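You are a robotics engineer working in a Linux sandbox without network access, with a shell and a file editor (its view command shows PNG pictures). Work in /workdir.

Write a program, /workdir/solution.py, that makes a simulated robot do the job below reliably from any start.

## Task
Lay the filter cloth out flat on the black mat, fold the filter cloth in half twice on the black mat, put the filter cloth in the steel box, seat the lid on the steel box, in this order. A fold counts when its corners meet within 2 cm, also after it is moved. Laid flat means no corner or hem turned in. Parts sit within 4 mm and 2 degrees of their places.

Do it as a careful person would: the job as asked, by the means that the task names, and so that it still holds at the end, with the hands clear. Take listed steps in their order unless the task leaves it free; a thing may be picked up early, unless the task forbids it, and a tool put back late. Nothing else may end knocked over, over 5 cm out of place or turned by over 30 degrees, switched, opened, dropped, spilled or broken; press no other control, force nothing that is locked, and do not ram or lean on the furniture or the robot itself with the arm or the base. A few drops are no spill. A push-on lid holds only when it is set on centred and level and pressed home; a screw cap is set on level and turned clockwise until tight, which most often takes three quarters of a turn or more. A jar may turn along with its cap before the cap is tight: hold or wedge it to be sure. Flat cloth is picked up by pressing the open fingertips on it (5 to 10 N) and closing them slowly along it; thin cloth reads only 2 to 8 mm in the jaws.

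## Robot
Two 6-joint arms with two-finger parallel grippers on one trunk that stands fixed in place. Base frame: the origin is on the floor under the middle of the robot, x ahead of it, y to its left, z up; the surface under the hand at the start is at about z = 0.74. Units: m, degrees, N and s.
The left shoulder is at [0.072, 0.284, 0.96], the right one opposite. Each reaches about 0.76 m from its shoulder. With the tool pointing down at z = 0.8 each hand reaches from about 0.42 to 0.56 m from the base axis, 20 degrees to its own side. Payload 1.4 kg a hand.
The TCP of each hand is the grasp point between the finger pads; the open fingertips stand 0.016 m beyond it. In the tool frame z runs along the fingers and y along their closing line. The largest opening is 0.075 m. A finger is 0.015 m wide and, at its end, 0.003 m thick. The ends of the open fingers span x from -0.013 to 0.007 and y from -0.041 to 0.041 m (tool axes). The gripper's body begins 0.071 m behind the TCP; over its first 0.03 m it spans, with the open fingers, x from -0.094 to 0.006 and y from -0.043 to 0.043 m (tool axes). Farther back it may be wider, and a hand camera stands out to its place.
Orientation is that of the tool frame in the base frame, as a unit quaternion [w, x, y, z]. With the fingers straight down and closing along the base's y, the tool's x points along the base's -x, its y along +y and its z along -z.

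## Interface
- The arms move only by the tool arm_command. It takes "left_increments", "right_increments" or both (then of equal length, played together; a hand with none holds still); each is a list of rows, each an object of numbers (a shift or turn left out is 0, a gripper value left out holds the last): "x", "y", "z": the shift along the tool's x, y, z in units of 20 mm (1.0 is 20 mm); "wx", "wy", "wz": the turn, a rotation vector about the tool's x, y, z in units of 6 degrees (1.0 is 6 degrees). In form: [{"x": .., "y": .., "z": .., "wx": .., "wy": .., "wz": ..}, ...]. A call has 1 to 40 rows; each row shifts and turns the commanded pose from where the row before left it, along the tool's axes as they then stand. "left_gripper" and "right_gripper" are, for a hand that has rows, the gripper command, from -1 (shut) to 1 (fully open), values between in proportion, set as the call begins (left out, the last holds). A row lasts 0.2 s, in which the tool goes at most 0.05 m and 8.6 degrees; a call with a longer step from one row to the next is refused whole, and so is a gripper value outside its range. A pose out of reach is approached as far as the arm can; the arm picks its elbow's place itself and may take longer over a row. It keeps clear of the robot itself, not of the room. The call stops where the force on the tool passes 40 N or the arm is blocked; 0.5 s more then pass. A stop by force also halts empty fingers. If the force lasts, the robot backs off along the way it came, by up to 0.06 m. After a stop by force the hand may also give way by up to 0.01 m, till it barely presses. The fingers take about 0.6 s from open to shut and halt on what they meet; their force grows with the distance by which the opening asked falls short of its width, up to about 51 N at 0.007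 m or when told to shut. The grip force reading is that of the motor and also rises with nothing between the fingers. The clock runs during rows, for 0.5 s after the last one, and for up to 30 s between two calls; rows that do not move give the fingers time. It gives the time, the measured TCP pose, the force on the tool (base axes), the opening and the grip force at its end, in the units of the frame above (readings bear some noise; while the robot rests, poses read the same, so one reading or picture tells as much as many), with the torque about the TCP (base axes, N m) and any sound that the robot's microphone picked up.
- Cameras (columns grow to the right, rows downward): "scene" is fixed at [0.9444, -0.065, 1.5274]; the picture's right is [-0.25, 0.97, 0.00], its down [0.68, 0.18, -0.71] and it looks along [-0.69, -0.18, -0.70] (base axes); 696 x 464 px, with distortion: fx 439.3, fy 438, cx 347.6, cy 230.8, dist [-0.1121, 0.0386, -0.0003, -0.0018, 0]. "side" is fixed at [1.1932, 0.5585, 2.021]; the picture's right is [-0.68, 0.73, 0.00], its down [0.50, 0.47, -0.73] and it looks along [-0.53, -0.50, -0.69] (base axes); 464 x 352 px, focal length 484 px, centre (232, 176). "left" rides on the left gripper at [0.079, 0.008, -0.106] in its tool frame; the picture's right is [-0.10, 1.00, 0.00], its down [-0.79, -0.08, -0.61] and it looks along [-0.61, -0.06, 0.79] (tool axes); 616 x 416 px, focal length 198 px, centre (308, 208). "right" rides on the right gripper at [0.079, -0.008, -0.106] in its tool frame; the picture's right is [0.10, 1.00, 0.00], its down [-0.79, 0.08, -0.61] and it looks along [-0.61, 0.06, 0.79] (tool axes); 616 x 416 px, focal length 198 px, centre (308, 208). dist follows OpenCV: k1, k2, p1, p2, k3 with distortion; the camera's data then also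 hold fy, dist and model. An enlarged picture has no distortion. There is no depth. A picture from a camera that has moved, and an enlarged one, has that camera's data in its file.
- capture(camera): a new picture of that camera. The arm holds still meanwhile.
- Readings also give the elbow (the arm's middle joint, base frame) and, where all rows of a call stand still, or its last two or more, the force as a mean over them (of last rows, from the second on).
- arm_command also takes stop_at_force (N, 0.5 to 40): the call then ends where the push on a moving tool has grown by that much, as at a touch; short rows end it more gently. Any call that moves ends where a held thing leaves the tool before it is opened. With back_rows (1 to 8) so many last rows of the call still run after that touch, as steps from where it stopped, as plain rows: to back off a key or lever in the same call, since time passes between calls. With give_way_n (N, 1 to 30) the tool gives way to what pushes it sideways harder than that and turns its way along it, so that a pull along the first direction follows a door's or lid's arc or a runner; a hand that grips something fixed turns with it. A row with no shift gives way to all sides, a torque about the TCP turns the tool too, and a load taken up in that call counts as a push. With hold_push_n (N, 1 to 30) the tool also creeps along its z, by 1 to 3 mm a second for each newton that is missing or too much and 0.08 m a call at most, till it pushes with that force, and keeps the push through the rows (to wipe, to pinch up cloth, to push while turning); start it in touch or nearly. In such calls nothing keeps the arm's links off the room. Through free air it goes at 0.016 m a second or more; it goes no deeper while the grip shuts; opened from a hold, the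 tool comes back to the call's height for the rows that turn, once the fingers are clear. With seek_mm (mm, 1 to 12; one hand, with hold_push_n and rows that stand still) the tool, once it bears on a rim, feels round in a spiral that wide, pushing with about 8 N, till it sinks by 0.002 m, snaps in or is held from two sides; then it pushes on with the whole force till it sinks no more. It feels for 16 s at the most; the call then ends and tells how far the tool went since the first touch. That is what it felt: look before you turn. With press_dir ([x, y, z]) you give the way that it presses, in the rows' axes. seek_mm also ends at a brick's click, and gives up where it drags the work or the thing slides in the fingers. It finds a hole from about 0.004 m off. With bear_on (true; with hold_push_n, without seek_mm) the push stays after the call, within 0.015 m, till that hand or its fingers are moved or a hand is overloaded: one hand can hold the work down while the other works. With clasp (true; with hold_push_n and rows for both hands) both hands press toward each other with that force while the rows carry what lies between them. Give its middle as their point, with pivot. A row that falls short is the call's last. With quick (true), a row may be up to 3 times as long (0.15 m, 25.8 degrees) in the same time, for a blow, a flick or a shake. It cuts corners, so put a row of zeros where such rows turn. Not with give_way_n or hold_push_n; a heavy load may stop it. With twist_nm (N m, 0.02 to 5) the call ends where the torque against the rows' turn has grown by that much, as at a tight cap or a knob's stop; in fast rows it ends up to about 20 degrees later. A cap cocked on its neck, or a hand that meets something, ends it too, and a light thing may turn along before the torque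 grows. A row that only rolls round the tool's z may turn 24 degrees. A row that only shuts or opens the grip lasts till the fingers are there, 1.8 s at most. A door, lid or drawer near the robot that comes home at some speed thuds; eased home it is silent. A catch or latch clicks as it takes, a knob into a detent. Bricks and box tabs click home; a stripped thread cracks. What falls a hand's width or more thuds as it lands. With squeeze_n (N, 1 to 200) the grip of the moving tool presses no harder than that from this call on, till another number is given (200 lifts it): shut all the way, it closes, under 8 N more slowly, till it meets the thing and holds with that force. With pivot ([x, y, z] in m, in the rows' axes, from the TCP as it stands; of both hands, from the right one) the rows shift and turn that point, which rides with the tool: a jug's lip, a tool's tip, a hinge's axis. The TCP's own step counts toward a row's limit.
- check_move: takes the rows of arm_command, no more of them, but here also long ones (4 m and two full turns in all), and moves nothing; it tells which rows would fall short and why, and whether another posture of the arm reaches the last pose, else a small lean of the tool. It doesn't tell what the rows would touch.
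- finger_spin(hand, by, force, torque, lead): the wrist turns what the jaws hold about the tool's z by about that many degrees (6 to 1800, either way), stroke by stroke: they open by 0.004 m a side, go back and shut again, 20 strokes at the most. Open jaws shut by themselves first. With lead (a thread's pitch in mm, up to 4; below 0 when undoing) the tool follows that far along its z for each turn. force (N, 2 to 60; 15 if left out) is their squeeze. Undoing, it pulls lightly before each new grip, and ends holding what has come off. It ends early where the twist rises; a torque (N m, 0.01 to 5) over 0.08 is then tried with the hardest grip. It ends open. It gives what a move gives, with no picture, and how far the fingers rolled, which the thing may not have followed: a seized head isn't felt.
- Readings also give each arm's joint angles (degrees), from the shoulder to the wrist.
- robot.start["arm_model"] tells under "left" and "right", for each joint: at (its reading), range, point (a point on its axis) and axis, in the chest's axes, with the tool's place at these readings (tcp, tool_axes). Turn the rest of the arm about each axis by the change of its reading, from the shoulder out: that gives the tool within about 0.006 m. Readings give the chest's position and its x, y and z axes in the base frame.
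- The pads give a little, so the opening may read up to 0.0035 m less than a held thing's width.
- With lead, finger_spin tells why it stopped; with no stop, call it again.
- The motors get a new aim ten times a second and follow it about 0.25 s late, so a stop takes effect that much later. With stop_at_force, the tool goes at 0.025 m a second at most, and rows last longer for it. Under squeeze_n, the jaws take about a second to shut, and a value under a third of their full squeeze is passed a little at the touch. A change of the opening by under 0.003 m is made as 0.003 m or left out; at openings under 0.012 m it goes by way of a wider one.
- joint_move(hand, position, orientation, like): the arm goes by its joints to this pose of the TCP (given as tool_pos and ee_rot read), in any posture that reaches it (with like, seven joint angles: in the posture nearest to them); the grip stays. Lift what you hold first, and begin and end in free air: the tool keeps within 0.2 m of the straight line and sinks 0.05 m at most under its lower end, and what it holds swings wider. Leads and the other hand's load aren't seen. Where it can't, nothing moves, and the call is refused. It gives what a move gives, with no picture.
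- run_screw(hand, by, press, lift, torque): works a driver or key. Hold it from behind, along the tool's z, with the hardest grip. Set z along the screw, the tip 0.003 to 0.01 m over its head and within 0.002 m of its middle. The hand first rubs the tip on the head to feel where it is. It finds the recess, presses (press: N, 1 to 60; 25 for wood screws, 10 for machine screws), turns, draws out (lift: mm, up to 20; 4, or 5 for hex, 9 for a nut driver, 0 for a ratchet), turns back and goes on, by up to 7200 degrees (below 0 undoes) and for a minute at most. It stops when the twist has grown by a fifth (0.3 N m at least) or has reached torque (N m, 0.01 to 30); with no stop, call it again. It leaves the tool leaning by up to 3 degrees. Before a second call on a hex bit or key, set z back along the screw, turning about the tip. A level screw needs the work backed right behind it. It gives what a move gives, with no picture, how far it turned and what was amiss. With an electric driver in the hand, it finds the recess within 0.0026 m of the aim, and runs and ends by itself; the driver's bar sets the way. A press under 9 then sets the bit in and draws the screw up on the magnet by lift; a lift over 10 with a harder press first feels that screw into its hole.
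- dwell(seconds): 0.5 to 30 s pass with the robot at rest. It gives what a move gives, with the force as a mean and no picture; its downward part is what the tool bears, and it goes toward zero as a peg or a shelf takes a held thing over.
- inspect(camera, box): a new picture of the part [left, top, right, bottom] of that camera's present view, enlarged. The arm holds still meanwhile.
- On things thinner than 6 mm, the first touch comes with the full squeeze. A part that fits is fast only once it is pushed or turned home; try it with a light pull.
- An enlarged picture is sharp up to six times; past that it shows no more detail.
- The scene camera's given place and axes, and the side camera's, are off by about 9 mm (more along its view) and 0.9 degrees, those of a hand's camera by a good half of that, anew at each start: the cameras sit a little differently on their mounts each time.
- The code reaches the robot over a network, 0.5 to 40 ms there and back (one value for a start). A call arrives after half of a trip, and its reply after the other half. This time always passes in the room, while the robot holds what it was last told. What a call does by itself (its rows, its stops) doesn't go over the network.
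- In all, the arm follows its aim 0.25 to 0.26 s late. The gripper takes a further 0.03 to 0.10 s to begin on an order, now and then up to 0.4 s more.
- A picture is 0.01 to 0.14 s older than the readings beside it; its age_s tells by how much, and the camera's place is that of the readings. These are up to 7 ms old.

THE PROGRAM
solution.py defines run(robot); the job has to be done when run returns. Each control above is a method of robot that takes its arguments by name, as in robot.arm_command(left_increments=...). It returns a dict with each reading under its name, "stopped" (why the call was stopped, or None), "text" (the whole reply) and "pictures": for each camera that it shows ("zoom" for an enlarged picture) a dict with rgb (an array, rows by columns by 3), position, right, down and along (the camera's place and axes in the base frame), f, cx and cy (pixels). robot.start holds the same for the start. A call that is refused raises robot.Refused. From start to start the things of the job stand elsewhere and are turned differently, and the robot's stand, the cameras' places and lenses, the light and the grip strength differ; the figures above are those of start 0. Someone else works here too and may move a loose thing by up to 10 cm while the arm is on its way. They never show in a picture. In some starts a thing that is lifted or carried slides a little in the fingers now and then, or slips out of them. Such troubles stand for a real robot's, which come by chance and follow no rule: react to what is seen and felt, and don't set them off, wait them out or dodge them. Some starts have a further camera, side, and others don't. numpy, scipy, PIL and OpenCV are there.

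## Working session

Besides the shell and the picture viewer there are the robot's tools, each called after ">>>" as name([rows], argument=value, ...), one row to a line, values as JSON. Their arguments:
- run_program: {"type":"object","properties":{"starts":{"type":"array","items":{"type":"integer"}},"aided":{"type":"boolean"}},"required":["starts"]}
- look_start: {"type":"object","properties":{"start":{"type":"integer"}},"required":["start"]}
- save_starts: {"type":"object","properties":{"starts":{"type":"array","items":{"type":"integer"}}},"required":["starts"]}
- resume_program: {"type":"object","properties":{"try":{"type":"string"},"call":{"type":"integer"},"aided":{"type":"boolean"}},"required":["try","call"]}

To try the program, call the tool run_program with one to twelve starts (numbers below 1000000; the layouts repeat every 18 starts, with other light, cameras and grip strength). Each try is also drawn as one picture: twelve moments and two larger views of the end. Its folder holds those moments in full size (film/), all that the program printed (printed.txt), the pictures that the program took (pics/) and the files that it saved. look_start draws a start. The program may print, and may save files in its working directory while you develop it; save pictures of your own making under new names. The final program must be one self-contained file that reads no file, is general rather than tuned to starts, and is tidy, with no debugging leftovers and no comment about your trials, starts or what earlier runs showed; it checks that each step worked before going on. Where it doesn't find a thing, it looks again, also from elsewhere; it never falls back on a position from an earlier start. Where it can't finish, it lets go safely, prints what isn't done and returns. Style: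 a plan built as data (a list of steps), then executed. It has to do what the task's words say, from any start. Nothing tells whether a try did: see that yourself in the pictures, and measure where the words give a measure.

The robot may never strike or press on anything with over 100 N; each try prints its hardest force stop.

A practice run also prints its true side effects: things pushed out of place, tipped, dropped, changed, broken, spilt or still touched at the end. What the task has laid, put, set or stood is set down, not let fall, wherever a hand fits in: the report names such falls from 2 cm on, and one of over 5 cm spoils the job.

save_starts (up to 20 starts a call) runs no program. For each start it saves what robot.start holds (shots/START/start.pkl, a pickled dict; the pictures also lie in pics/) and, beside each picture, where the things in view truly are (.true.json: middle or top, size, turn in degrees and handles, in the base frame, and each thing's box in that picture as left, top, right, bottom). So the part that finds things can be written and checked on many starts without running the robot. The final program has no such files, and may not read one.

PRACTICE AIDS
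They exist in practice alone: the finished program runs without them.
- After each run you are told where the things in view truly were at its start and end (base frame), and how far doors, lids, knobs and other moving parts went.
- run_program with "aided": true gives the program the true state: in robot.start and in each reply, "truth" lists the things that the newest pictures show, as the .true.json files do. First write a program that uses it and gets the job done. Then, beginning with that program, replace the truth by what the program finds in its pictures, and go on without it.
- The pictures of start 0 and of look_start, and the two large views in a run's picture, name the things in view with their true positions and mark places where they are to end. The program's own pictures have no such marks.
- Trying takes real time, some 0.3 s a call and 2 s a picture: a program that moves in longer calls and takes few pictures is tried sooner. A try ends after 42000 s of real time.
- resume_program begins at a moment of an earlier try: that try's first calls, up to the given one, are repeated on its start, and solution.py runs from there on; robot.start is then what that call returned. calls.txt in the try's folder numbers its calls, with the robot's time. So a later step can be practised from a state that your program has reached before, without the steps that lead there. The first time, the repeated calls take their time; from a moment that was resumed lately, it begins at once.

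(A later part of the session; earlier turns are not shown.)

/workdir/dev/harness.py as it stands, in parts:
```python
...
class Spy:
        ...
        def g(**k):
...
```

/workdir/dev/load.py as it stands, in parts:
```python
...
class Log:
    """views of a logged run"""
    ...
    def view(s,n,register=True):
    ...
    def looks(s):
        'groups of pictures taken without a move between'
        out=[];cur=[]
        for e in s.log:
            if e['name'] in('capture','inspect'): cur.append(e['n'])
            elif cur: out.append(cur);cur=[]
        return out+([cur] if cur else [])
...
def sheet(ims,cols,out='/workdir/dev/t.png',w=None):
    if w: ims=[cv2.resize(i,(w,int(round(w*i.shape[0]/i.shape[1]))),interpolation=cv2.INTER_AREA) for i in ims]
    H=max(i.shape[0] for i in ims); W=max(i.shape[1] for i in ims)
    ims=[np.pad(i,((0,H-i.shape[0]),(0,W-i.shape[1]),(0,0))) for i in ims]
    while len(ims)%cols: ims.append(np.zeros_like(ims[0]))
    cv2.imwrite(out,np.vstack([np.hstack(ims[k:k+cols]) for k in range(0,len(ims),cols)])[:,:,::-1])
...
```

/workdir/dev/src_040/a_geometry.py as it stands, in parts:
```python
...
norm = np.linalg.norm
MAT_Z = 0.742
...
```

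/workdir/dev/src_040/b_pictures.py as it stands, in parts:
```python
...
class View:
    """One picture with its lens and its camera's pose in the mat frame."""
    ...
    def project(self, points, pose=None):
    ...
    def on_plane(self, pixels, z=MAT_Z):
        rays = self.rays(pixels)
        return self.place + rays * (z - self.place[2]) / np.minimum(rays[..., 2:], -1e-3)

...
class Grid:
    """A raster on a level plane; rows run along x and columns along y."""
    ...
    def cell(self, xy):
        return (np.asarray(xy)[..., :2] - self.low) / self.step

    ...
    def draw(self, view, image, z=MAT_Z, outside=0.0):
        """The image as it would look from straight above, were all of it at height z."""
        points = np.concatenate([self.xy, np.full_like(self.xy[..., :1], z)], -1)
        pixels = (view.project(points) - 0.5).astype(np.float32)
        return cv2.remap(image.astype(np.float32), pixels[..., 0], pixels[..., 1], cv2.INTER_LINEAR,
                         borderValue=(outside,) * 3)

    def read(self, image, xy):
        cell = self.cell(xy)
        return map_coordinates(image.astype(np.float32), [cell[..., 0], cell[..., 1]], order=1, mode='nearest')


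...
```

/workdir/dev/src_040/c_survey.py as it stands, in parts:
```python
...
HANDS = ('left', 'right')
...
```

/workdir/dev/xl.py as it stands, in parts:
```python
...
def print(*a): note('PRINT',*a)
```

```bash
cd /workdir; cat src/f_cloth_vision.py; cat src/i_box.py; cat dev/an60.py; cat dev/load.py; cat dev/sh2.py
```

```text
# ---------------------------------------------------------------- seeing the cloth

TABLE_GRID = Grid((-0.30, -0.47), (0.37, 0.50), 0.001)


def disc(radius):
    return cv2.getStructuringElement(cv2.MORPH_ELLIPSE, (2 * radius + 1,) * 2)


def largest_patch(mask):
    """The outline of the mask's largest patch as (row, column) cells, and the patch with its holes filled."""
    outlines = cv2.findContours(np.uint8(mask), cv2.RETR_EXTERNAL, cv2.CHAIN_APPROX_NONE)[0]
    filled = np.zeros(mask.shape, np.uint8)
    if not outlines:
        return np.zeros((0, 2)), filled > 0
    outline = max(outlines, key=cv2.contourArea)
    return outline[:, 0, ::-1], cv2.drawContours(filled, [outline], 0, 1, -1) > 0


def table_pixels(view):
    """Where the view shows the table top or what lies on it."""
    rows, columns = view.rgb.shape[:2]
    pixels = np.stack(np.meshgrid(np.arange(2, columns, 4), np.arange(2, rows, 4)), -1)
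    xy = view.on_plane(pixels)[..., :2]
    on_table = (xy @ SIDE_NORMALS[:, :2].T < TABLE_SIDES + [-0.005, 0.03, 0.03, 0]).all(-1)
    return cv2.resize(np.uint8(on_table), (columns, rows), interpolation=cv2.INTER_NEAREST) > 0


def cloth_pixels(view):
    """Where the view shows the cloth: bright, and of a hue that no blend of wood and grey has."""
    logs = np.log(cv2.GaussianBlur(view.rgb.astype(np.float32), (0, 0), 2.0) + 4)
    tint = logs[..., :2] - logs[..., 1:] - view.white
    hue, light = tint[..., 1] - 1.47 * tint[..., 0], view.logs[..., 1]
    usable = table_pixels(view) & (view.rgb[..., 2] < 246)
    plain = usable & (hue < 0.055)
    if plain.sum() > 2000:
        hue = hue - np.median(hue[plain])
    hued = usable & (hue > 0.045) & (tint[..., 1] > 0.08) & ((view.rgb[..., 0] < 248) | (tint[..., 1] < 0.25))
    sure = cv2.erode(np.uint8(hued), disc(4)) > 0
    if sure.sum() < 30:
        return np.zeros(light.shape, bool)
    level = np.percentile(light[sure], 60)
    dark = plain & (light < level - 0.5) & view.grey() & ~view.hidden
    floor = np.median(light[dark]) + 0.2 if dark.sum() > 2000 else level - 0.7
    core = cv2.morphologyEx(np.uint8(hued & (light > floor)), cv2.MORPH_OPEN, disc(2))
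    rim = ((cv2.dilate(core, disc(3)) > 0) & (light > np.maximum(cv2.dilate(light, disc(3)) - 0.42, floor))
           & (view.tint()[..., 0] < 0.14) & (tint[..., 1] > 0.09))
    mask = np.uint8(rim | (cv2.erode(core, disc(3)) > 0))
    return cv2.medianBlur(cv2.morphologyEx(mask, cv2.MORPH_CLOSE, disc(2)), 3) > 0


class Outline:
    """The cloth's outline on the mat's plane, as points a millimetre apart, counter-clockwise."""

    def __init__(self, mask):
        cells, self.mask = largest_patch(mask)
        self.area = self.mask.sum() * TABLE_GRID.step ** 2
        self.points = np.zeros((0, 2))
        if self.area > 5e-4:
            xy = gaussian_filter1d(TABLE_GRID.place(cells), 1.0, axis=0, mode='wrap')
            xy = xy if cv2.contourArea(np.float32(xy), True) > 0 else xy[::-1]
            along = np.r_[0, np.cumsum(norm(np.diff(xy, axis=0), axis=1))]
            self.points = np.stack([np.interp(np.arange(0, along[-1], 0.001), along, c) for c in xy.T], 1)
            self.middle = TABLE_GRID.place(np.argwhere(self.mask).mean(0))

    def peaks(self, arm, widest):
        """Where the outline, taken at this scale, turns left most sharply."""
        if len(self.points) < 4 * arm:
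            return []
        ahead, behind = (unit(np.roll(self.points, -k, 0) - self.points) for k in (arm, -arm))
        angles = np.arctan2((left_of(ahead) * behind).sum(1), (ahead * behind).sum(1)) % (2 * np.pi)
        return np.flatnonzero((angles == minimum_filter1d(angles, arm, mode='wrap')) & (angles < widest))

    def square_corner(self, index):
        """The corner that the sides round this point of the outline would make, were its tip not turned."""
        def fitted(wider, missing):
            rough = Corner(np.roll(self.points, -index, 0), 36 + 2 * wider, 80 + 2 * wider, 1.5 * missing)
            start = self.nearest(self.crossing(rough.xy, rough.inward))
            return Corner(np.roll(self.points, -start, 0), 27 + wider, 70 + wider, missing)

        corner = fitted(0, 0.02)
        if corner.doubt < 6 or len(self.points) < 900:
            return corner
        return min(corner, fitted(22, 0.04), key=lambda corner: corner.doubt)

    @cached_property
    def corners(self):
        """The pointed places of the outline, and the square corners whose tips stand up or are turned in."""
        pointed = [Corner(np.roll(self.points, -k, 0), 4, 32, 0.001) for k in self.peaks(22, rad(135))]
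        cropped = [self.square_corner(k) for k in self.peaks(55, rad(122))]
        corners = []
        for corner in sorted(pointed + [c for c in cropped if c.doubt < 7 and c.blunt > 0.003], key=lambda c: c.doubt):
            if all(norm(corner.xy - other.xy) > 0.03 for other in corners):
                corners.append(corner)
        return corners

    def nearest(self, xy):
        return int(norm(self.points - xy, axis=1).argmin())

    def crossing(self, xy, along):
        """The place nearest to xy where the outline crosses the line through it."""
        aside = np.abs((self.points - xy) @ left_of(along))
        return self.points[(norm(self.points - xy, axis=1) + 10 * aside).argmin()]

    def bulge(self, start, end, skip=0.0):
        """How far the outline strays from the straight line between two of its places, the shorter way round."""
        first, last = sorted((self.nearest(start), self.nearest(end)))
        arc = min(self.points[first:last + 1], np.vstack([self.points[last:], self.points[:first + 1]]), key=len)
        middle = np.minimum(norm(arc - start, axis=1), norm(arc - end, axis=1)) >= skip
        return np.abs((arc[middle] - start) @ left_of(unit(end - start))).max(initial=0)

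    def squared(self, way):
        """The direction of the side that runs most nearly that way, taking the outline for a rectangle."""
        if len(self.points) < 300:
            raise Failed('the cloth is not in view')
        angle = rad(cv2.minAreaRect(np.float32(self.points))[2])
        return direction(heading(way) + wrap(angle - heading(way), np.pi / 2))

    def quad(self, ahead):
        """The outline's corners near-left, far-left, far-right and near-right, taking it for a rectangle."""
        ahead = self.squared(ahead)
        return [self.square_corner((self.points @ (a * ahead + b * left_of(ahead))).argmax())
                for a, b in ((-1, 1), (1, 1), (1, -1), (-1, -1))]


class Corner:
    """A corner of an outline that starts there: where its sides meet, how much of its tip is missing, how sure it is."""

    def __init__(self, points, first, last, missing):
        sides, anchors, wobble = [], [], 0
        for stretch in (points[first:last], points[-first:-last:-1]):
            anchor, way = stretch.mean(0), np.linalg.svd(stretch - stretch.mean(0))[2][0]
            wobble = max(wobble, np.abs((stretch - anchor) @ left_of(way)).max())
            sides.append(way * np.sign(way @ (stretch[-1] - stretch[0])))
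            anchors.append(anchor)
        steps = np.linalg.lstsq(np.transpose([sides[0], -sides[1]]), anchors[1] - anchors[0], rcond=None)[0]
        crossing = anchors[0] + steps[0] * sides[0]
        self.inward = unit(sides[0] + sides[1])
        tip = min(np.vstack([points[:last], points[-last:]]), key=lambda xy: xy @ self.inward)
        self.blunt = max((tip - crossing) @ self.inward, 0)
        self.xy = tip if self.blunt == 0 else crossing if self.blunt < missing + 0.003 else points[0]
        self.handle = self.xy + max((points[0] - self.xy) @ self.inward - 0.012, 0) * self.inward
        self.angle = np.arccos(np.clip(sides[0] @ sides[1], -1, 1))
        self.doubt = (((self.angle - np.pi / 2) / rad(12)) ** 2 + (max(self.blunt - missing, 0) / 0.0015) ** 2
                      + (wobble / 0.0015) ** 2 + missing / 0.01)


def cloth_outline(views):
    """The outline of what some view shows as cloth and no view shows as bare."""
    cloth, bare = False, False
    for view in views:
        pixels, light = cloth_pixels(view), view.logs[..., 1]
        pale = ~pixels & ~view.wood() & (light > (np.median(light[pixels]) - 0.3 if pixels.any() else np.inf))
        unknown = view.hidden | (cv2.dilate(cv2.erode(np.uint8(pale), disc(2)), disc(4)) > 0)
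        shown = cv2.morphologyEx(np.uint8(TABLE_GRID.draw(view, pixels, MAT_Z + 0.001) > 0.5), cv2.MORPH_CLOSE, disc(9))
        filled, known = largest_patch(shown)[1], TABLE_GRID.draw(view, ~unknown, MAT_Z + 0.001) > 0.9
        cloth, bare = cloth | filled, bare | known & ~filled & (shown == 0)
    return Outline(cv2.morphologyEx(np.uint8(cloth & ~bare), cv2.MORPH_OPEN, disc(1)))


def twill(view, outline, ahead):
    """Which way the ribs of the open cloth's weave slant: above zero where it is limp from near right to far left."""
    ahead, steps = outline.squared(ahead), np.arange(-0.125, 0.125, 0.001)
    spots = outline.middle + steps[:, None, None] * ahead + steps[:, None] * left_of(ahead)
    light = view.sample(view.logs.mean(2), view.project(np.dstack([spots, np.full(spots.shape[:2], MAT_Z + 0.002)])))
    light = light - cv2.GaussianBlur(light, (0, 0), 6)

    def ribs(angle):
        waves = [cv2.getGaborKernel((49, 49), 8, angle, 10, 1, phase, cv2.CV_32F) for phase in (0, np.pi / 2)]
        return np.median(np.hypot(*[cv2.filter2D(light, -1, wave) for wave in waves]))

    return np.log(ribs(np.pi / 4) / ribs(-np.pi / 4))


def printed_line(views, xy, along, stretch, height, reach):
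    """The point abreast of xy on the line that is printed along this stretch from it; None if none shows."""
    across = np.arange(-reach - 0.006, reach + 0.006, 0.0005)
    spots = xy + np.linspace(*stretch, 17)[:, None, None] * along + across[:, None] * left_of(along)
    offsets = []
    for view in views:
        pixels = view.project(np.dstack([spots, np.full(spots.shape[:2], MAT_Z + height)]))
        if view.inside(pixels).all() and not view.sample(np.uint8(view.hidden), pixels).any():
            blue = gaussian_filter1d(view.sample(view.logs[..., 2] - view.logs[..., 0], pixels).mean(0), 2)
            dip = np.minimum(blue[:-24], blue[24:]) - blue[12:-12]
            offsets += [across[12 + dip.argmax()]] if dip.max() > 0.012 else []
    return xy + np.median(offsets) * left_of(along) if offsets else None


# ---------------------------------------------------------------- into the box

BOX_LIFTING = ((0.008, 0.03, 5), (0.03, 0.06, 10), (0.1, 0.14, 30), (0.15, 0.22, 35), (0.15, 0.27, 20))
BOX_TRAILING = ((-0.18, 0.27, 20), (-0.18, 0.2, 25), (-0.1, 0.155, 35), (-0.01, 0.095, 42), (0.04, 0.058, 42),
                (0.073, 0.025, 36))


class PacketScoop(Scoop):
    """A scoop of the corner where the folds meet."""

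    margin = 0.01


def lift_packet(job):
    """Scoop up the corner where the folds meet, and hang the folded cloth by it."""
    rig, hand = job.rig, job.rig.right
    corner = job.cloth.quad(job.site.ahead)[2 if job.hem_side > 0 else 1]
    options = [scoop for scoop in scoop_options(hand, corner, 4, (0,), (0, 45), PacketScoop)
               if direction(scoop.facing) @ job.site.ahead > 0.5]
    if not options:
        raise Failed('the folded cloth is out of reach')
    if not take(rig, options[:1], 0.02):
        raise Failed('the folded cloth cannot be taken')
    stage_fold('taken', options[:1])
    if not rig.line({hand: options[0].lifting(BOX_LIFTING)}, speed=0.12) or hand.width < HOLDING:
        raise Spoilt('the cloth was lost on the way')
    stage_fold('hanging', options[:1])
    return options[0]


def trail_packet(rig, scoop, middle, way, stops):
    """Lead the hanging cloth this way through stops that are so far past the middle, so high and lean so far."""
    hand, route = scoop.hand, [scoop.hand.q]
    axes = about_z(heading(-way) - heading(scoop.bisector)) @ scoop.axes
    for ahead, height, lean in stops:
        route.append(hand.reach(at(middle + ahead * way, height), tipped(way, rad(lean)) @ axes, route[-1],
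                                np.r_[left_of(way), 0]))
    if not rig.line({hand: route[1:]}, speed=0.13) or hand.width < HOLDING:
        raise Spoilt('the cloth was lost on the way')


def box_cloth(job):
    """Draw the folded cloth over a far corner of the box and along its diagonal, the loose corners trailing."""
    scoop, rough = lift_packet(job), heading(-job.site.ahead - job.hem_side * job.site.left)
    way = direction(rough + wrap(job.box.yaw + np.pi / 4 - rough, np.pi / 2))
    trail_packet(job.rig, scoop, job.box.middle, way, BOX_TRAILING)
    stage_fold('laid', [scoop])
    let_go(job.rig, [scoop.hand], 0.03)


def boxed(job):
    """Whether the cloth shows in the box's opening, and nowhere outside it."""
    grid = Grid(job.box.middle - 0.2, job.box.middle + 0.2, 0.002)
    beyond = job.box.outside(grid.xy)
    shown = [grid.draw(view, cloth_pixels(view) & ~view.hidden, MAT_Z + BOX_RIM) > 0.5 for view in job.views]
    inside, outside = ([(cloth & part).sum() * grid.step ** 2 for cloth in shown] for part in (beyond < 0, beyond > 0.005))
    note('boxed', np.array(inside) * 10, np.array(outside) * 10)
    return max(inside) > 0.008 and min(sorted(outside)[-2:]) < 0.0004
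# corner history in layer order (NB NT FT FB), frame: out along the loose corner's diagonal, lateral (toward robot), z
import sys,re,numpy as np
np.set_printoptions(linewidth=220)
for run in sys.argv[1:]:
    tag=''; order=None; F=None; side=1; drag=''
    for l in open(f'/workdir/runs/{run}/notes.txt'):
        if '####' in l: tag=l.split('#### ')[1].strip(); continue
        m=re.search(r' limp .* hem (-?1)',l)
        if m:
            side=int(m[1]); near=F[:,0]<F[:,0].mean(); bottom=(F[:,1]-F[:,1].mean())*side<0
            order=[int(np.flatnonzero((near==a)&(bottom==b))[0]) for a,b in((1,1),(1,0),(0,0),(0,1))]
            print('##',run,'flat z',F[order,2].astype(int),'nb'+'SW'[order[0]%2],'hem',side,'dD %.0f'%(np.linalg.norm((F[0]-F[2])[:2])-np.linalg.norm((F[1]-F[3])[:2])),l.split('limp')[1].split('hem')[0])
        m=re.search(r'DRAG (\S+)|(pressed|dragged) (\[.*?\])',l)
        if m: drag+=' '+(m[1] or m[3])
        m=re.search(r'LEFT pic(\d+) share (\S+) missed (\w+)',l)
        if m and (m[3]=='True' or float(m[2])>.085): print('     LEFT',m[1],m[2],m[3])
        m=re.search(r'(== area|snap \w+).*?(\[\[.*?\]\])',l)
        if not m: continue
        kind,C,n=m[1],np.array(eval(m[2]),float),l.split(']')[0][1:]
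        if tag.startswith('fold the cloth in half ') and 'again' not in tag and order:
            print(f'  {n:9} F1  {kind[:9]:9} top-bottom (ahead,out,z) near',((C[order[1]]-C[order[0]])*[1,side,1]).astype(int),'far',((C[order[2]]-C[order[3]])*[1,side,1]).astype(int),'z',C[order,2].astype(int),drag if kind[0]=='=' else '')
            if kind[0]=='=': drag=''
        elif order and (tag.startswith('fold the cloth in half again') or tag.startswith('put') or tag.startswith('seat')) and kind[:6] not in('snap e','snap 4'):
            P=C[order]; u=np.array([-1,side])/2**.5; v=np.array([-1,-side])/2**.5; Q=P[:,:2]-P[:,:2].mean(0)
            D=max(np.linalg.norm(a-b) for a in P for b in P); Dxy=max(np.linalg.norm((a-b)[:2]) for a in P for b in P)
            print(f'  {n:9}',{'f':'F2 ','p':'BOX','s':'LID'}[tag[0]],f'{kind:9}','out',(Q@u).round().astype(int),'lat',(Q@v).round().astype(int),'z',P[:,2].astype(int),f'D {D:.0f} xy {Dxy:.0f}')
        if kind[0]=='=': F=C
import sys,pickle,json,time,glob
for f in sorted(glob.glob('/workdir/src/[a-y]_*.py')): exec(compile(open(f).read(),f,'exec'))
np.set_printoptions(precision=3,suppress=True,linewidth=200)
class Log:
    """views of a logged run"""
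    def __init__(s,name):
        s.D=pickle.load(open(f'/workdir/runs/{name}/log.pkl','rb')); s.log=s.D['log']; s.by={e['n']:e for e in s.log}
    def survey(s,n):
        k=min(k for k in s.D['states'] if k>=n); sv=Survey.__new__(Survey); sv.__dict__.update(pickle.loads(s.D['states'][k]['survey'])); sv.fixed={k:{**v,'rgb':np.zeros(v['rgb'],np.uint8)} for k,v in getattr(sv,'fixed',{}).items()}; return sv
    def pics(s): return [(e['n'],e['name'],e['args']['camera']) for e in s.log if e['name'] in('capture','inspect')]
    def view(s,n,register=True):
        e=s.by[n]; cam=e['args']['camera']; p=dict(next(iter(e['reply']['pictures'].values())))
        p['rgb']=cv2.imdecode(np.frombuffer(p['rgb'],np.uint8),1)[:,:,::-1]
        sv=s.survey(n); v=sv.view(cam,p)
        if cam in HANDS and register:
            if e['name']=='capture': v.registered=sv.register(v)
            else:
                m=max(k for k,nm,c in s.pics() if k<n and nm=='capture' and c==cam); w=s.view(m); v.place,v.axes=w.place,w.axes
        v.hidden=s.rig(n,sv).hidden(v)
        return v
    def rig(s,n,sv=None):
        st=dict(s.D['start'])
        for e in s.log:
            if e['n']<=n: st.update({k:v for k,v in e['reply'].items() if k.startswith(('left_','right_'))})
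        r=type('R',(),dict(start=st)); return Rig(r,sv or s.survey(n))
    def looks(s):
        'groups of pictures taken without a move between'
        out=[];cur=[]
        for e in s.log:
            if e['name'] in('capture','inspect'): cur.append(e['n'])
            elif cur: out.append(cur);cur=[]
        return out+([cur] if cur else [])
    def rounds(s):
        return [ns for ns in s.looks() if s.by[ns[0]]['name']=='inspect' and s.by[ns[-1]]['name']=='capture' and len(ns)>=3]
    def corners(s,ns):
        T=next((t for t in map(s.truth,ns) if t),None); return None if T is None else s.to_mat(T['own_corners'])
    def truth(s,n,name='filter cloth'):
        T=s.by[n]['reply'].get('truth') or []; return next((t for t in T if t['name']==name),None)
    def to_mat(s,p):
        m=s.D['extra']['mat'] if s.D.get('extra') else next(t for t in s.D['start']['truth'] if t['name']=='black mat')
        return (np.array(p,float)-[m['top'][0],m['top'][1],0])@about_z(rad(m['yaw']+90))
def sheet(ims,cols,out='/workdir/dev/t.png',w=None):
    if w: ims=[cv2.resize(i,(w,int(round(w*i.shape[0]/i.shape[1]))),interpolation=cv2.INTER_AREA) for i in ims]
    H=max(i.shape[0] for i in ims); W=max(i.shape[1] for i in ims)
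    ims=[np.pad(i,((0,H-i.shape[0]),(0,W-i.shape[1]),(0,0))) for i in ims]
    while len(ims)%cols: ims.append(np.zeros_like(ims[0]))
    cv2.imwrite(out,np.vstack([np.hstack(ims[k:k+cols]) for k in range(0,len(ims),cols)])[:,:,::-1])
def top(v,o=None,C=None,low=(-.26,-.24),high=(.24,.46),cs=True):
    g=TABLE_GRID; im=np.ascontiguousarray(g.draw(v,v.rgb,MAT_Z+.001).astype(np.uint8))
    P=lambda p:tuple(int(round(k)) for k in g.cell(p)[::-1])
    if o is not None and len(o.points):
        cv2.polylines(im,[np.int32(np.round(g.cell(o.points)[:,::-1]))],True,(0,255,0),1)
        for c in (o.corners if cs else []):
            cv2.line(im,P(c.xy),P(c.xy+.02*c.inward),(0,255,255),1); cv2.putText(im,f'{c.doubt:.0f}',P(c.xy-.015*c.inward),0,.45,(255,255,0) if c.doubt<4 else (0,200,255))
    if C is not None:
        for i,p in enumerate(C): cv2.circle(im,P(p),4,(255,0,0),1)
    a,b=g.cell(low).astype(int),g.cell(high).astype(int)
    return np.ascontiguousarray(im[a[0]:b[0],a[1]:b[1]])
# sh2.py cols w run:n,a-b ... raw pictures from several runs (non-picture calls are skipped)
exec(open('/workdir/dev/load.py').read())
cols,w=int(sys.argv[1]),int(sys.argv[2]); ims=[]; L={}
for a in sys.argv[3:]:
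    run,ns=a.split(':'); G=L.setdefault(run,Log(run))
    for n in [k for p in ns.split(',') for k in range(int(p.split('-')[0]),int(p.split('-')[-1])+1)]:
        if not G.by[n]['reply'].get('pictures'): continue
        p=next(iter(G.by[n]['reply']['pictures'].values())); im=cv2.imdecode(np.frombuffer(p['rgb'],np.uint8),1)[:,:,::-1].copy()
        im=cv2.resize(im,(w,int(w*im.shape[0]/im.shape[1])),interpolation=cv2.INTER_AREA)[:int(w*.7)]
        cv2.putText(im,f"{run[4:]} {n} {G.by[n]['args']['camera']}",(4,16),0,.55,(0,255,255),2); ims.append(im)
sheet(ims,cols)
```

```bash
cd /workdir; python3 dev/an60.py $(ls runs|grep -E '^0(39|40)') | grep -v 'snap laid\|snap tak\|snap han\|snap onm\|snap 0' | cut -c1-150
```

```text
## 039_start127 flat z [1 2 1 2] nbW hem 1 dD -2  False False 
  324 346s  F1  snap pres top-bottom (ahead,out,z) near [ 6  7 -1] far [ 0 -2  2] z [5 4 3 1] 
  339 360s  F1  == area   top-bottom (ahead,out,z) near [5 3 0] far [-1 -2  2] z [4 4 3 1] 
  372 393s  F2  == area   out [ 5  3 -5 -3] lat [ 3 -6  2  1] z [ 3  2 17 12] D 19 xy 11
  400 428s  BOX == area   out [-8  2  4  1] lat [ 3 -2 -1  0] z [ 3  3 13 13] D 16 xy 13
  443 465s  LID == area   out [-8  2  4  1] lat [ 3 -2 -1  0] z [ 3  3 13 13] D 16 xy 13
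## 039_start128 flat z [12  3  1  1] nbW hem 1 dD 7  False False 
  300 367s  F1  snap pres top-bottom (ahead,out,z) near [-12  18   0] far [-1  2  2] z [1 1 9 7] 
  317 383s  F1  == area   top-bottom (ahead,out,z) near [-13  13   0] far [-1  1  1] z [1 1 8 7] 
  350 416s  F2  == area   out [-12   6   8  -1] lat [ 3  1  1 -5] z [1 1 2 9] D 20 xy 20
     LEFT 363 0.09 False
  378 451s  BOX == area   out [-10   4   5   2] lat [  5   6  -1 -10] z [3 4 3 9] D 20 xy 19
  419 486s  LID == area   out [-10   4   5   2] lat [  5   6  -1 -10] z [3 4 3 9] D 20 xy 19
## 039_start129 flat z [11  1  1  2] nbW hem 1 dD 6  False False 
  368 438s  F1  snap pres top-bottom (ahead,out,z) near [-5 18  2] far [ -3 -17   1] z [1 3 2 1] 
  383 451s  F1  == area   top-bottom (ahead,out,z) near [-6 15  2] far [ -3 -17   1] z [1 3 2 1] 
     LEFT 400 0.09 False
  416 484s  F2  == area   out [-6  8  0 -1] lat [-1 -8  8  2] z [ 1  3 21 21] D 25 xy 18
     LEFT 429 0.09 False
  444 520s  BOX == area   out [-26   1  13  12] lat [-8 -9  8  8] z [ 6  7  8 10] D 42 xy 42
  490 559s  LID == area   out [-26   1  13  11] lat [ -7 -10   8   9] z [ 5  6  9 10] D 43 xy 43
  543 605s  LID == area   out [-26   1  13  11] lat [-7 -9  8  8] z [ 5  6  9 10] D 43 xy 43
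## 039_start130 flat z [1 1 1 1] nbW hem 1 dD 8  False False 
  154 189s  F1  snap pres top-bottom (ahead,out,z) near [4 9 0] far [-1 -8  2] z [1 1 3 1] 
  173 207s  F1  == area   top-bottom (ahead,out,z) near [4 9 0] far [-1 -8  2] z [1 1 3 1] 
  209 242s  F2  == area   out [ 1  3  0 -4] lat [ 3 -6  5 -2] z [ 1  2 11 10] D 15 xy 12
     LEFT 222 0.30 True
  232 266s  BOX == area   out [-24   1  11  12] lat [ 5 -4  5 -7] z [ 3  1  8 12] D 39 xy 38
## 039_start130 flat z [9 1 9 6] nbW hem 1 dD 8  False False 
  833 894s  F1  snap pres top-bottom (ahead,out,z) near [-10  14   0] far [-4 -9 11] z [ 1  1 12  1] 
  849 908s  F1  == area   top-bottom (ahead,out,z) near [-12   9   0] far [-4 -9 11] z [ 1  1 12  1] 
## 039_start131 flat z [5 1 5 1] nbW hem -1 dD 13  True True 
  167 194s  F1  snap pres top-bottom (ahead,out,z) near [-1 -1  2] far [-3 -3  0] z [5 7 9 9] 
  182 207s  F1  == area   top-bottom (ahead,out,z) near [-3 -3  0] far [-3 -3  0] z [7 7 9 9] 
     LEFT 202 0.10 False
  218 244s  F2  == area   out [ 0 -4  6 -2] lat [ 0  1  2 -3] z [3 4 4 9] D 10 xy 10
  246 279s  BOX == area   out [-4  1  3  1] lat [-2  8 -2 -4] z [3 9 4 8] D 13 xy 12
  290 315s  LID == area   out [-4  1  3  1] lat [-2  8 -2 -4] z [3 9 4 8] D 13 xy 12
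## 039_start132 flat z [12  1  9 11] nbW hem -1 dD 12  True True 
  355 383s  F1  snap pres top-bottom (ahead,out,z) near [-8  5  1] far [-16   9   7] z [ 1  2 11  4] 
  370 396s  F1  == area   top-bottom (ahead,out,z) near [-11  -2   0] far [-18   9   7] z [ 1  1 11  4] 
     LEFT 407 0.14 True
  417 450s  F2  == area   out [ 111  114  -92 -133] lat [ 106   88 -102  -92] z [1 1 1 1] D 314 xy 314
## 039_start132 flat z [ 1 11  3  6] nbW hem -1 dD 4  True True 
  679 750s  F1  snap pres top-bottom (ahead,out,z) near [8 6 5] far [  2 -18   3] z [ 7 12  4  1] 
  695 765s  F1  == area   top-bottom (ahead,out,z) near [5 1 4] far [  1 -17   2] z [ 8 12  3  1] 
     LEFT 717 0.10 False
  733 804s  F2  == area   out [ -4 -10   5   9] lat [ -4 -13  15   2] z [ 6  8  9 10] D 31 xy 31
## 039_start134 flat z [1 9 1 7] nbW hem 1 dD 5  False False 
  247 276s  F1  snap pres top-bottom (ahead,out,z) near [1 4 6] far [-7 -5  2] z [ 9 15  3  1] 
  265 293s  F1  == area   top-bottom (ahead,out,z) near [0 3 6] far [-7 -5  2] z [ 9 15  3  1] 
  298 326s  F2  == area   out [ 2  0 -2  1] lat [ 2 -2  0  0] z [ 7  6 11 16] D 10 xy 4
     LEFT 311 0.30 True
  321 351s  BOX == area   out [-7 -4 -3 14] lat [ 10   3  -2 -11] z [ 8  6 10 13] D 30 xy 30
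## 039_start135 flat z [ 1  3  1 14] nbW hem -1 dD -4  True True 
  193 236s  F1  snap pres top-bottom (ahead,out,z) near [2 3 2] far [-3 -1  2] z [3 5 4 2] 
  209 250s  F1  == area   top-bottom (ahead,out,z) near [2 0 2] far [-3 -1  2] z [3 5 4 2] 
  242 284s  F2  == area   out [ 4  7 -6 -5] lat [-3 -3  2  4] z [ 2  4 14  7] D 17 xy 14
     LEFT 255 0.16 False
  270 319s  BOX == area   out [ 2 -3  1  1] lat [ 5 -4  1 -2] z [ 3  8 15 16] D 14 xy 10
  313 356s  LID == area   out [ 2 -3  1  1] lat [ 5 -4  1 -2] z [ 3  8 15 16] D 14 xy 10
  368 402s  LID == area   out [ 1 -3  1  1] lat [ 5 -5  1 -1] z [ 3  8 15 16] D 14 xy 11
  421 445s  LID == area   out [ 2 -3  0  1] lat [ 5 -5  1 -1] z [ 3  8 15 16] D 14 xy 11
  477 491s  LID == area   out [ 2 -3  0  1] lat [ 5 -5  1 -1] z [ 3  8 15 16] D 14 xy 11
  532 535s  LID == area   out [ 2 -3  1  1] lat [ 5 -4  1 -2] z [ 3  8 15 16] D 14 xy 10
  585 579s  LID == area   out [ 2 -3  1  1] lat [ 5 -4  1 -2] z [ 3  8 15 16] D 14 xy 10
## 039_start137 flat z [1 4 1 1] nbW hem -1 dD 2  True True 
  226 275s  F1  snap pres top-bottom (ahead,out,z) near [5 4 1] far [-3  2  1] z [2 3 2 1] 
  242 289s  F1  == area   top-bottom (ahead,out,z) near [5 3 0] far [-3  2  0] z [3 3 1 1] 
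  277 325s  F2  == area   out [ 0 -1  0  1] lat [-4 -7  8  3] z [ 1  3 12 11] D 17 xy 14
     LEFT 293 0.12 False
  308 365s  BOX == area   out [-7 -5  3  9] lat [-2 -9  7  3] z [3 3 8 4] D 19 xy 18
  354 403s  LID == area   out [-8 -4  4  8] lat [-2 -8  8  3] z [3 3 8 4] D 19 xy 18
## 039_start139 flat z [ 7 10  1  0] nbW hem -1 dD 7  True True 
  256 298s  F1  snap pres top-bottom (ahead,out,z) near [ 4  7 10] far [-13 -10   2] z [ 1 11  3  1] 
  271 312s  F1  == area   top-bottom (ahead,out,z) near [ 3  2 12] far [-13 -10   2] z [ 1 13  3  1] 
  304 345s  F2  == area   out [ 2  8 -8 -2] lat [-1 -4  1  4] z [ 1  6  8 11] D 17 xy 17
     LEFT 317 0.12 False
  332 381s  BOX == area   out [-19   1   3  15] lat [  0 -10   4   7] z [ 3  3 12 10] D 36 xy 35
  376 419s  LID == area   out [-19   1   3  16] lat [  0 -10   4   6] z [ 3  3 12 10] D 36 xy 35
## 039_start140 flat z [10  4  7  1] nbW hem -1 dD -38  True True 
  332 400s  F1  snap pres top-bottom (ahead,out,z) near [3 1 6] far [ 3 15 17] z [ 1  7 34 17] 
  346 413s  F1  == area   top-bottom (ahead,out,z) near [ 1 -3  7] far [ 3 16 16] z [ 1  8 33 17] 
  393 461s  F2  == area   out [ 0  1  3 -4] lat [ 1  0  1 -1] z [1 2 4 7] D 8 xy 7
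     LEFT 406 0.11 False
  421 497s  BOX == area   out [-11   2   0   9] lat [-4  0  2  2] z [6 5 3 3] D 22 xy 21
  465 534s  LID == area   out [-11   2   0  10] lat [-4  0  1  2] z [6 5 3 3] D 22 xy 21
## 039_start142 flat z [13  2  1  1] nbW hem 1 dD 2  False False 
  323 337s  F1  snap pres top-bottom (ahead,out,z) near [-2  4  3] far [-9  7 -3] z [6 9 1 4] 
  339 352s  F1  == area   top-bottom (ahead,out,z) near [-1  4  2] far [-9  7 -3] z [7 9 1 4] 
  372 385s  F2  == area   out [ 4  6 -5 -5] lat [ 2  0 -5  3] z [ 5  7 13  9] D 14 xy 13
  400 421s  BOX == area   out [-5  4 -2  3] lat [ 8  4 -7 -4] z [ 4  9 13 15] D 18 xy 15
  445 461s  LID == area   out [-5  4 -2  3] lat [ 8  4 -7 -4] z [ 4  9 13 15] D 18 xy 15
  499 509s  LID == area   out [-5  4 -1  3] lat [ 7  4 -7 -4] z [ 4  9 13 15] D 18 xy 15
  554 555s  LID == area   out [-5  4 -1  3] lat [ 7  4 -7 -4] z [ 4  9 13 15] D 18 xy 15
  609 602s  LID == area   out [-6  4 -1  3] lat [ 8  4 -7 -4] z [ 4  9 13 15] D 19 xy 16
## 040_start145 flat z [5 1 9 1] nbW hem 1 dD 5  False False 
  220 274s  F1  snap pres top-bottom (ahead,out,z) near [0 7 8] far [-4 -4  6] z [ 1  9 12  6] 
  238 291s  F1  == area   top-bottom (ahead,out,z) near [-1  1  8] far [-5 -4  6] z [ 1  9 12  6] 
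  271 324s  F2  == area   out [-2 -2  2  2] lat [-1 -3  4  0] z [ 1  6  6 12] D 12 xy 8
  307 370s  BOX == area   out [-10   6   5  -1] lat [-1 -4 11 -6] z [ 6  1  1 13] D 22 xy 19
## 040_start146 flat z [4 1 1 2] nbW hem 1 dD 3  False False 
  247 271s  F1  snap pres top-bottom (ahead,out,z) near [4 7 1] far [ -3 -24  -1] z [6 7 3 4] 
  263 286s  F1  == area   top-bottom (ahead,out,z) near [2 4 1] far [ -4 -23  -1] z [5 6 3 4] 
  324 354s  F2  == area   out [-1 -3  4 -1] lat [ 1 -6  5  0] z [ 3  3  9 16] D 15 xy 13
  360 402s  BOX == area   out [-5  7 -2  0] lat [-41  -1  21  21] z [ 9  1  9 13] D 62 xy 62
## 040_start148 flat z [0 2 1 1] nbW hem 1 dD -3  False False 
  320 356s  F1  snap pres top-bottom (ahead,out,z) near [ 4  7 -4] far [  7 -15  -7] z [ 9  5  3 10] 
  337 372s  F1  == area   top-bottom (ahead,out,z) near [ 4  4 -2] far [  6 -14  -7] z [ 8  6  3 10] 
  404 443s  F2  == area   out [ 0 -4  3  1] lat [ 1 -8 13 -6] z [7 3 5 5] D 22 xy 22
  440 491s  BOX == area   out [ 1  4 -3 -2] lat [-28  -2  41 -11] z [10  7 20  3] D 69 xy 69
## 040_start149 flat z [4 1 1 8] nbW hem 1 dD 6  False False 
  209 230s  F1  snap pres top-bottom (ahead,out,z) near [-4  8  5] far [ -3 -11   3] z [ 7 12  4  1] 
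  223 242s  F1  == area   top-bottom (ahead,out,z) near [-5  6  5] far [ -5 -11   3] z [ 7 12  4  1] 
  255 274s  F2  == area   out [-4  3  0  1] lat [ 3  1  1 -4] z [ 5  6 15 10] D 11 xy 8
  291 320s  BOX == area   out [-30  17   3  10] lat [ -7 -10  21  -3] z [ 6  1 10  4] D 47 xy 47
## 040_start151 flat z [2 2 6 2] nbW hem -1 dD 2  True True 
  306 324s  F1  snap pres top-bottom (ahead,out,z) near [3 7 2] far [-4 -9  7] z [6 8 8 1] 
  322 339s  F1  == area   top-bottom (ahead,out,z) near [2 3 4] far [-5 -9  7] z [5 9 8 1] 
  354 371s  F2  == area   out [ 2  1  4 -6] lat [-1 -5  5  1] z [ 4  4  8 11] D 11 xy 11
  393 428s  BOX == area   out [ 65  -7 -21 -37] lat [ 39  16 -18 -38] z [10  1 15  9] D 127 xy 127
## 040_start152 flat z [8 6 3 2] nbW hem -1 dD 6  True True 
  239 265s  F1  snap pres top-bottom (ahead,out,z) near [-11  16   4] far [ 0 -2  2] z [1 5 4 2] 
  255 280s  F1  == area   top-bottom (ahead,out,z) near [-12  14   4] far [-1 -2  2] z [1 5 4 2] 
  288 315s  F2  == area   out [-14   0   7   7] lat [ 3 -3  3 -3] z [1 2 9 4] D 23 xy 21
  324 365s  BOX == area   out [-18  26   7 -15] lat [ 16  11 -18 -10] z [6 1 8 1] D 47 xy 47
## 040_start154 flat z [ 8 10  1  2] nbW hem -1 dD -6  True True 
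  205 232s  F1  snap pres top-bottom (ahead,out,z) near [ 4  6 10] far [ 4 -4  0] z [ 1 11  1  1] 
  223 250s  F1  == area   top-bottom (ahead,out,z) near [ 5  6 10] far [ 4 -4  0] z [ 1 11  1  1] 
  256 285s  F2  == area   out [-1 -1  1  1] lat [  5 -15  11  -1] z [ 1  6 11 11] D 27 xy 27
  292 335s  BOX == area   out [  5 -26   9  12] lat [ 17   1 -10  -8] z [14 13  4  1] D 40 xy 39
## 040_start156 flat z [9 1 2 1] nbW hem 1 dD 9  False False 
  199 224s  F1  snap pres top-bottom (ahead,out,z) near [-3  8  8] far [ 0 -3  3] z [1 9 4 1] 
  215 239s  F1  == area   top-bottom (ahead,out,z) near [-5  4  4] far [-1 -3  3] z [1 5 4 1] 
  269 301s  F2  == area   out [ 1  7 -4 -4] lat [-2 -3  3  2] z [ 1 12 18 14] D 18 xy 13
  305 348s  BOX == area   out [ -3  15  -2 -10] lat [-26 -27  25  28] z [ 1  1  9 12] D 62 xy 61
  334 384s  BOX == area   out [ -7 -55  25  37] lat [ 10  21 -20 -11] z [ 3  5 11 19] D 98 xy 97
  378 422s  LID == area   out [ -7 -55  25  37] lat [ 10  20 -19 -11] z [ 3  5 11 19] D 98 xy 97
## 040_start157 flat z [ 8 11  1  5] nbW hem 1 dD -12  False False 
  284 323s  F1  snap pres top-bottom (ahead,out,z) near [ 7 -3 15] far [ 2 -4  0] z [ 7 22  1  1] 
  301 339s  F1  == area   top-bottom (ahead,out,z) near [ 5 -5 13] far [ 1 -4  0] z [ 7 20  1  1] 
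  334 374s  F2  == area   out [ 5  1 -6  0] lat [-2 -7  8  1] z [ 8 12 17 13] D 18 xy 17
  370 420s  BOX == area   out [ 4  9 -7 -6] lat [-30  -6  28   8] z [ 9 11 14 16] D 58 xy 58
## 040_start158 flat z [5 1 4 2] nbW hem 1 dD 7  False False 
  422 429s  F1  snap pres top-bottom (ahead,out,z) near [-4 13  0] far [-3 -4  1] z [9 9 7 6] 
  438 444s  F1  == area   top-bottom (ahead,out,z) near [-1  4  2] far [-3 -4  0] z [6 8 7 7] 
  471 477s  F2  == area   out [ 4  5 -3 -6] lat [ 4 -3  2 -3] z [ 3  3 12 18] D 19 xy 12
  507 523s  BOX == area   out [-9 10  0 -1] lat [ -9   8  13 -11] z [ 9  1 13 11] D 26 xy 25
## 040_start160 flat z [1 1 3 3] nbW hem 1 dD -5  False False 
  212 245s  F1  snap pres top-bottom (ahead,out,z) near [-8 21 -2] far [ 4 -2  3] z [ 3  1 10  7] 
  227 259s  F1  == area   top-bottom (ahead,out,z) near [-8 16 -1] far [ 3 -1  3] z [ 3  2 10  7] 
     LEFT 247 0.19 True
  257 293s  F2  == area   out [ 101  117 -100 -118] lat [ 113   99 -111 -101] z [4 2 4 1] D 309 xy 309
## 040_start161 flat z [1 1 8 1] nbW hem -1 dD 12  True True 
  236 282s  F1  snap pres top-bottom (ahead,out,z) near [-3 13  0] far [-5 -3  9] z [ 9  9 11  2] 
  252 296s  F1  == area   top-bottom (ahead,out,z) near [-2 12  0] far [-4 -3  9] z [10 10 11  2] 
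  288 334s  F2  == area   out [-9  1  8 -1] lat [ 2 -4  0  1] z [ 7  5  9 14] D 18 xy 18
  324 386s  BOX == area   out [ 49 -39 -10  -1] lat [ 14   5   0 -18] z [8 1 4 1] D 89 xy 89
```

```bash
cd /workdir; cat src/b_pictures.py | sed -n 1,110p; cat > dev/an103.py <<'E'
# collect F1 / F2 looks with truth
exec(open('/workdir/dev/load.py').read())
import re,os
out=[]
for run in sorted(os.listdir('/workdir/runs')):
    if not re.match(r'0(3[5-9]|4)',run) or not os.path.exists(f'/workdir/runs/{run}/notes.txt'): continue
    tag='';order=None;F=None
    for l in open(f'/workdir/runs/{run}/notes.txt'):
        if '####' in l: tag=l.split('#### ')[1].strip(); continue
        m=re.search(r' limp .* hem (-?1)',l)
        if m and F is not None:
            side=int(m[1]); near=F[:,0]<F[:,0].mean(); bottom=(F[:,1]-F[:,1].mean())*side<0
            try: order=[int(np.flatnonzero((near==a)&(bottom==b))[0]) for a,b in((1,1),(1,0),(0,0),(0,1))]; flat=(Fn,F[order])
            except Exception: order=None
        m=re.search(r'== area.*?(\[\[.*?\]\])',l)
        if not m: continue
        C,n=np.array(eval(m[1]),float),int(l.split(' ')[0][1:])
        if order and tag.startswith('fold'):
            P=C[order]
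            if 'again' not in tag and norm(P[0]-P[1])<60 and norm(P[2]-P[3])<60 and norm(P[0]-P[3])>200: out.append(dict(run=run,n=n,kind=1,side=side,P=P,flat=flat,weak=order[0]%2))
            if 'again' in tag and np.ptp(P,axis=0).max()<70: out.append(dict(run=run,n=n,kind=2,side=side,P=P,flat=flat,weak=order[0]%2))
        F,Fn=C,n
pickle.dump(out,open('/workdir/dev/folds.pkl','wb')); print(Counter((o['run'][:3],o['kind']) for o in out))
E
python3 dev/an103.py; nproc; free -g
```

```text
# ---------------------------------------------------------------- pictures

WOOD_TINT = np.array([0.225, 0.33])
CLOTH_TINT = np.array([0.06, 0.18])
GRIPPER_TINT = np.array([0.035, 0.035])
GRIPPER_OUTLINE = np.array([[-0.36, -0.22], [-0.86, 0.40], [-0.62, 0.85], [-0.45, 1.1], [0.45, 1.1],
                            [0.62, 0.85], [0.86, 0.40], [0.36, -0.22]])


class View:
    """One picture with its lens and its camera's pose in the mat frame."""

    def __init__(self, camera, data):
        self.camera, self.rgb = camera, data['rgb']
        self.focal = np.array([data['f'], data.get('fy', data['f'])])
        self.centre = np.array([data['cx'], data['cy']])
        self.lens = np.array(data.get('dist', np.zeros(5)), float)
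        self.read_place = np.array(data['position'], float)
        self.read_axes = Rotation.from_matrix(np.column_stack([data['right'], data['down'], data['along']])).as_matrix()
        self.place, self.axes = self.read_place, self.read_axes
        self.white = np.zeros(2)
        self.q, self.hidden = None, np.zeros(self.rgb.shape[:2], bool)
        self.logs = np.log(cv2.GaussianBlur(self.rgb.astype(np.float32), (0, 0), 0.8) + 4)

    def project(self, points, pose=None):
        place, axes = pose or (self.place, self.axes)
        local = (np.asarray(points, float) - place) @ axes
        flat = local[..., :2] / np.maximum(local[..., 2:], 1e-3)
        if self.lens.any():
            k1, k2, p1, p2, k3 = self.lens
            x, y = flat[..., 0], flat[..., 1]
            r2 = np.minimum(x * x + y * y, 2.0)
            gain = 1 + k1 * r2 + k2 * r2 ** 2 + k3 * r2 ** 3
            flat = np.stack([x * gain + 2 * p1 * x * y + p2 * (r2 + 2 * x * x),
                             y * gain + p1 * (r2 + 2 * y * y) + 2 * p2 * x * y], -1)
        return flat * self.focal + self.centre

    def rays(self, pixels):
        pixels = np.asarray(pixels, float)
        flat = (pixels - self.centre) / self.focal
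        if self.lens.any():
            flat = cv2.undistortPoints(flat.reshape(-1, 1, 2), np.eye(3), self.lens).reshape(flat.shape)
        return unit(np.concatenate([flat, np.ones_like(flat[..., :1])], -1) @ self.axes.T)

    def on_plane(self, pixels, z=MAT_Z):
        rays = self.rays(pixels)
        return self.place + rays * (z - self.place[2]) / np.minimum(rays[..., 2:], -1e-3)

    def inside(self, pixels, margin=1):
        height, width = self.rgb.shape[:2]
        return ((pixels > margin) & (pixels < np.array([width, height]) - margin)).all(-1)

    def sample(self, image, pixels):
        return map_coordinates(image, [pixels[..., 1] - 0.5, pixels[..., 0] - 0.5], order=1, mode='nearest')

    def tint(self):
        """Log colour ratios red/green and green/blue, free of the camera's colour cast."""
        return self.logs[..., :2] - self.logs[..., 1:] - self.white.astype(np.float32)

    def wood(self):
        tint = self.tint()
        return (tint[..., 0] > 0.145) & (tint[..., 1] > 0.22) & (tint[..., 0] < 0.36) & (tint[..., 1] < 0.5)

    def grey(self):
        return (np.abs(self.tint() - 0.015) < 0.085).all(-1)

    def clear_of_gripper(self):
        """False where a hand camera may see its own gripper."""
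        mask = np.ones(self.rgb.shape[:2], np.uint8)
        if self.q is not None:
            cv2.fillPoly(mask, [np.int32(GRIPPER_OUTLINE * self.focal + self.centre)], 0)
        return mask > 0


class Grid:
    """A raster on a level plane; rows run along x and columns along y."""

    def __init__(self, low, high, step):
        self.low, self.step = np.array(low, float), step
        self.xy = np.stack(np.meshgrid(*[np.arange(a, b, step) for a, b in zip(low, high)], indexing='ij'), -1)

    def cell(self, xy):
        return (np.asarray(xy)[..., :2] - self.low) / self.step

    def place(self, cell):
        return self.low + np.asarray(cell) * self.step

    def draw(self, view, image, z=MAT_Z, outside=0.0):
        """The image as it would look from straight above, were all of it at height z."""
        points = np.concatenate([self.xy, np.full_like(self.xy[..., :1], z)], -1)
        pixels = (view.project(points) - 0.5).astype(np.float32)
        return cv2.remap(image.astype(np.float32), pixels[..., 0], pixels[..., 1], cv2.INTER_LINEAR,
                         borderValue=(outside,) * 3)

    def read(self, image, xy):
        cell = self.cell(xy)
        return map_coordinates(image.astype(np.float32), [cell[..., 0], cell[..., 1]], order=1, mode='nearest')


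def find_mat(view):
    """The mat's middle and turn in the base frame, and the camera's colour cast."""
    grid = Grid((-0.5, -1.2), (1.4, 1.0), 0.01)
    tints = grid.draw(view, view.tint(), outside=-9)[45:135, 50:180].reshape(-1, 2)
    counts, a, b = np.histogram2d(*tints.T, bins=30, range=[[0.05, 0.45], [0.15, 0.55]])
    i, j = np.unravel_index(cv2.GaussianBlur(counts, (0, 0), 1).argmax(), counts.shape)
    view.white = view.white + np.array([a[i:i + 2].mean(), b[j:j + 2].mean()]) - WOOD_TINT
    wood = view.wood()
    dark = view.grey() & (view.logs[..., 1] < np.median(view.logs[..., 1][wood]) - 0.4)
Counter({('037', 1): 16, ('039', 1): 14, ('039', 2): 12, ('040', 1): 12, ('040', 2): 11, ('035', 1): 9, ('035', 2): 8, ('036', 1): 8, ('037', 2): 8, ('038', 1): 8, ('038', 2): 8, ('036', 2): 4})
2
               total        used        free      shared  buff/cache   available
Mem:               3           0           3           0           0           3
Swap:              0           0           0
```

```bash
cd /workdir; cat > dev/an104.py <<'E'
# rectified F1/F2 looks -> cache
exec(open('/workdir/dev/load.py').read())
O=pickle.load(open('/workdir/dev/folds.pkl','rb')); G=None
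import os; os.makedirs('/workdir/dev/fc',exist_ok=True)
for i,o in enumerate(O):
    f=f"/workdir/dev/fc/{o['run']}_{o['n']}.pkl"
    if os.path.exists(f): continue
    if G is None or G.name!=o['run']: G=Log(o['run']); G.name=o['run']
    def views(n):
        ns=next(ns for ns in G.looks() if n in ns); vs=[G.view(k) for k in ns]
        hands=[v for v in vs if v.camera in HANDS and v.registered]; fx=[v for v in vs if v.camera not in HANDS]
        vs=hands+fx[len(fx)//2:]
        for v in vs: v.logs=None; v.rgb=cv2.imencode('.jpg',v.rgb[:,:,::-1],[cv2.IMWRITE_JPEG_QUALITY,97,cv2.IMWRITE_JPEG_SAMPLING_FACTOR,cv2.IMWRITE_JPEG_SAMPLING_FACTOR_444])[1]; v.hidden=np.packbits(v.hidden)
        return [v.__dict__ for v in vs]
    pickle.dump(views(o['n']),open(f,'wb'))
E
cat >> dev/load.py <<'E'
def cached(o):
    out=[]
    for d in pickle.load(open(f"/workdir/dev/fc/{o['run']}_{o['n']}.pkl",'rb')):
        v=View.__new__(View); v.__dict__.update(d); v.rgb=cv2.imdecode(v.rgb,1)[:,:,::-1]
        v.hidden=np.unpackbits(v.hidden)[:v.rgb.shape[0]*v.rgb.shape[1]].reshape(v.rgb.shape[:2])>0
        v.logs=np.log(cv2.GaussianBlur(v.rgb.astype(np.float32),(0,0),0.8)+4); out.append(v)
    return out
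E
time python3 dev/an104.py; cat > dev/an105.py <<'E'
exec(open('/workdir/dev/load.py').read())
O=pickle.load(open('/workdir/dev/folds.pkl','rb')); ims=[]
kind=int(sys.argv[1])
for a in sys.argv[2:]:
    o=next(o for o in O if o['run'].endswith('start'+a) and o['kind']==kind); P=o['P']/1e3
    m=P[:,:2].mean(0)-[0,o['side']*.08]+([0,0] if kind==1 else [.08,0]); h=np.array([.19 if kind==1 else .11,.11]); g=Grid(m-h,m+h,.0008 if kind==1 else .0006)
    vs=cached(o)
    for v in (vs+vs)[:4]:
        im=np.ascontiguousarray(np.clip(g.draw(v,v.rgb,MAT_Z+.003),0,255).astype(np.uint8))
        for p,c in zip(P,((255,0,0),(0,255,0),(0,200,255),(255,0,255))): cv2.circle(im,tuple(int(k) for k in g.cell(v.on_plane(v.project(p+[0,0,MAT_Z]),MAT_Z+.003))[::-1]),2,c,-1)
        im=np.ascontiguousarray(im[::-1,::-1]); cv2.putText(im,f"{a} {v.camera}",(4,16),0,.5,(0,255,255),1); ims.append(im)
sheet(ims,8 if kind==1 else 4)
E
python3 dev/an105.py 1 146 160 129 152
```

```text
real	0m28.086s
user	0m26.449s
sys	0m1.480s
```

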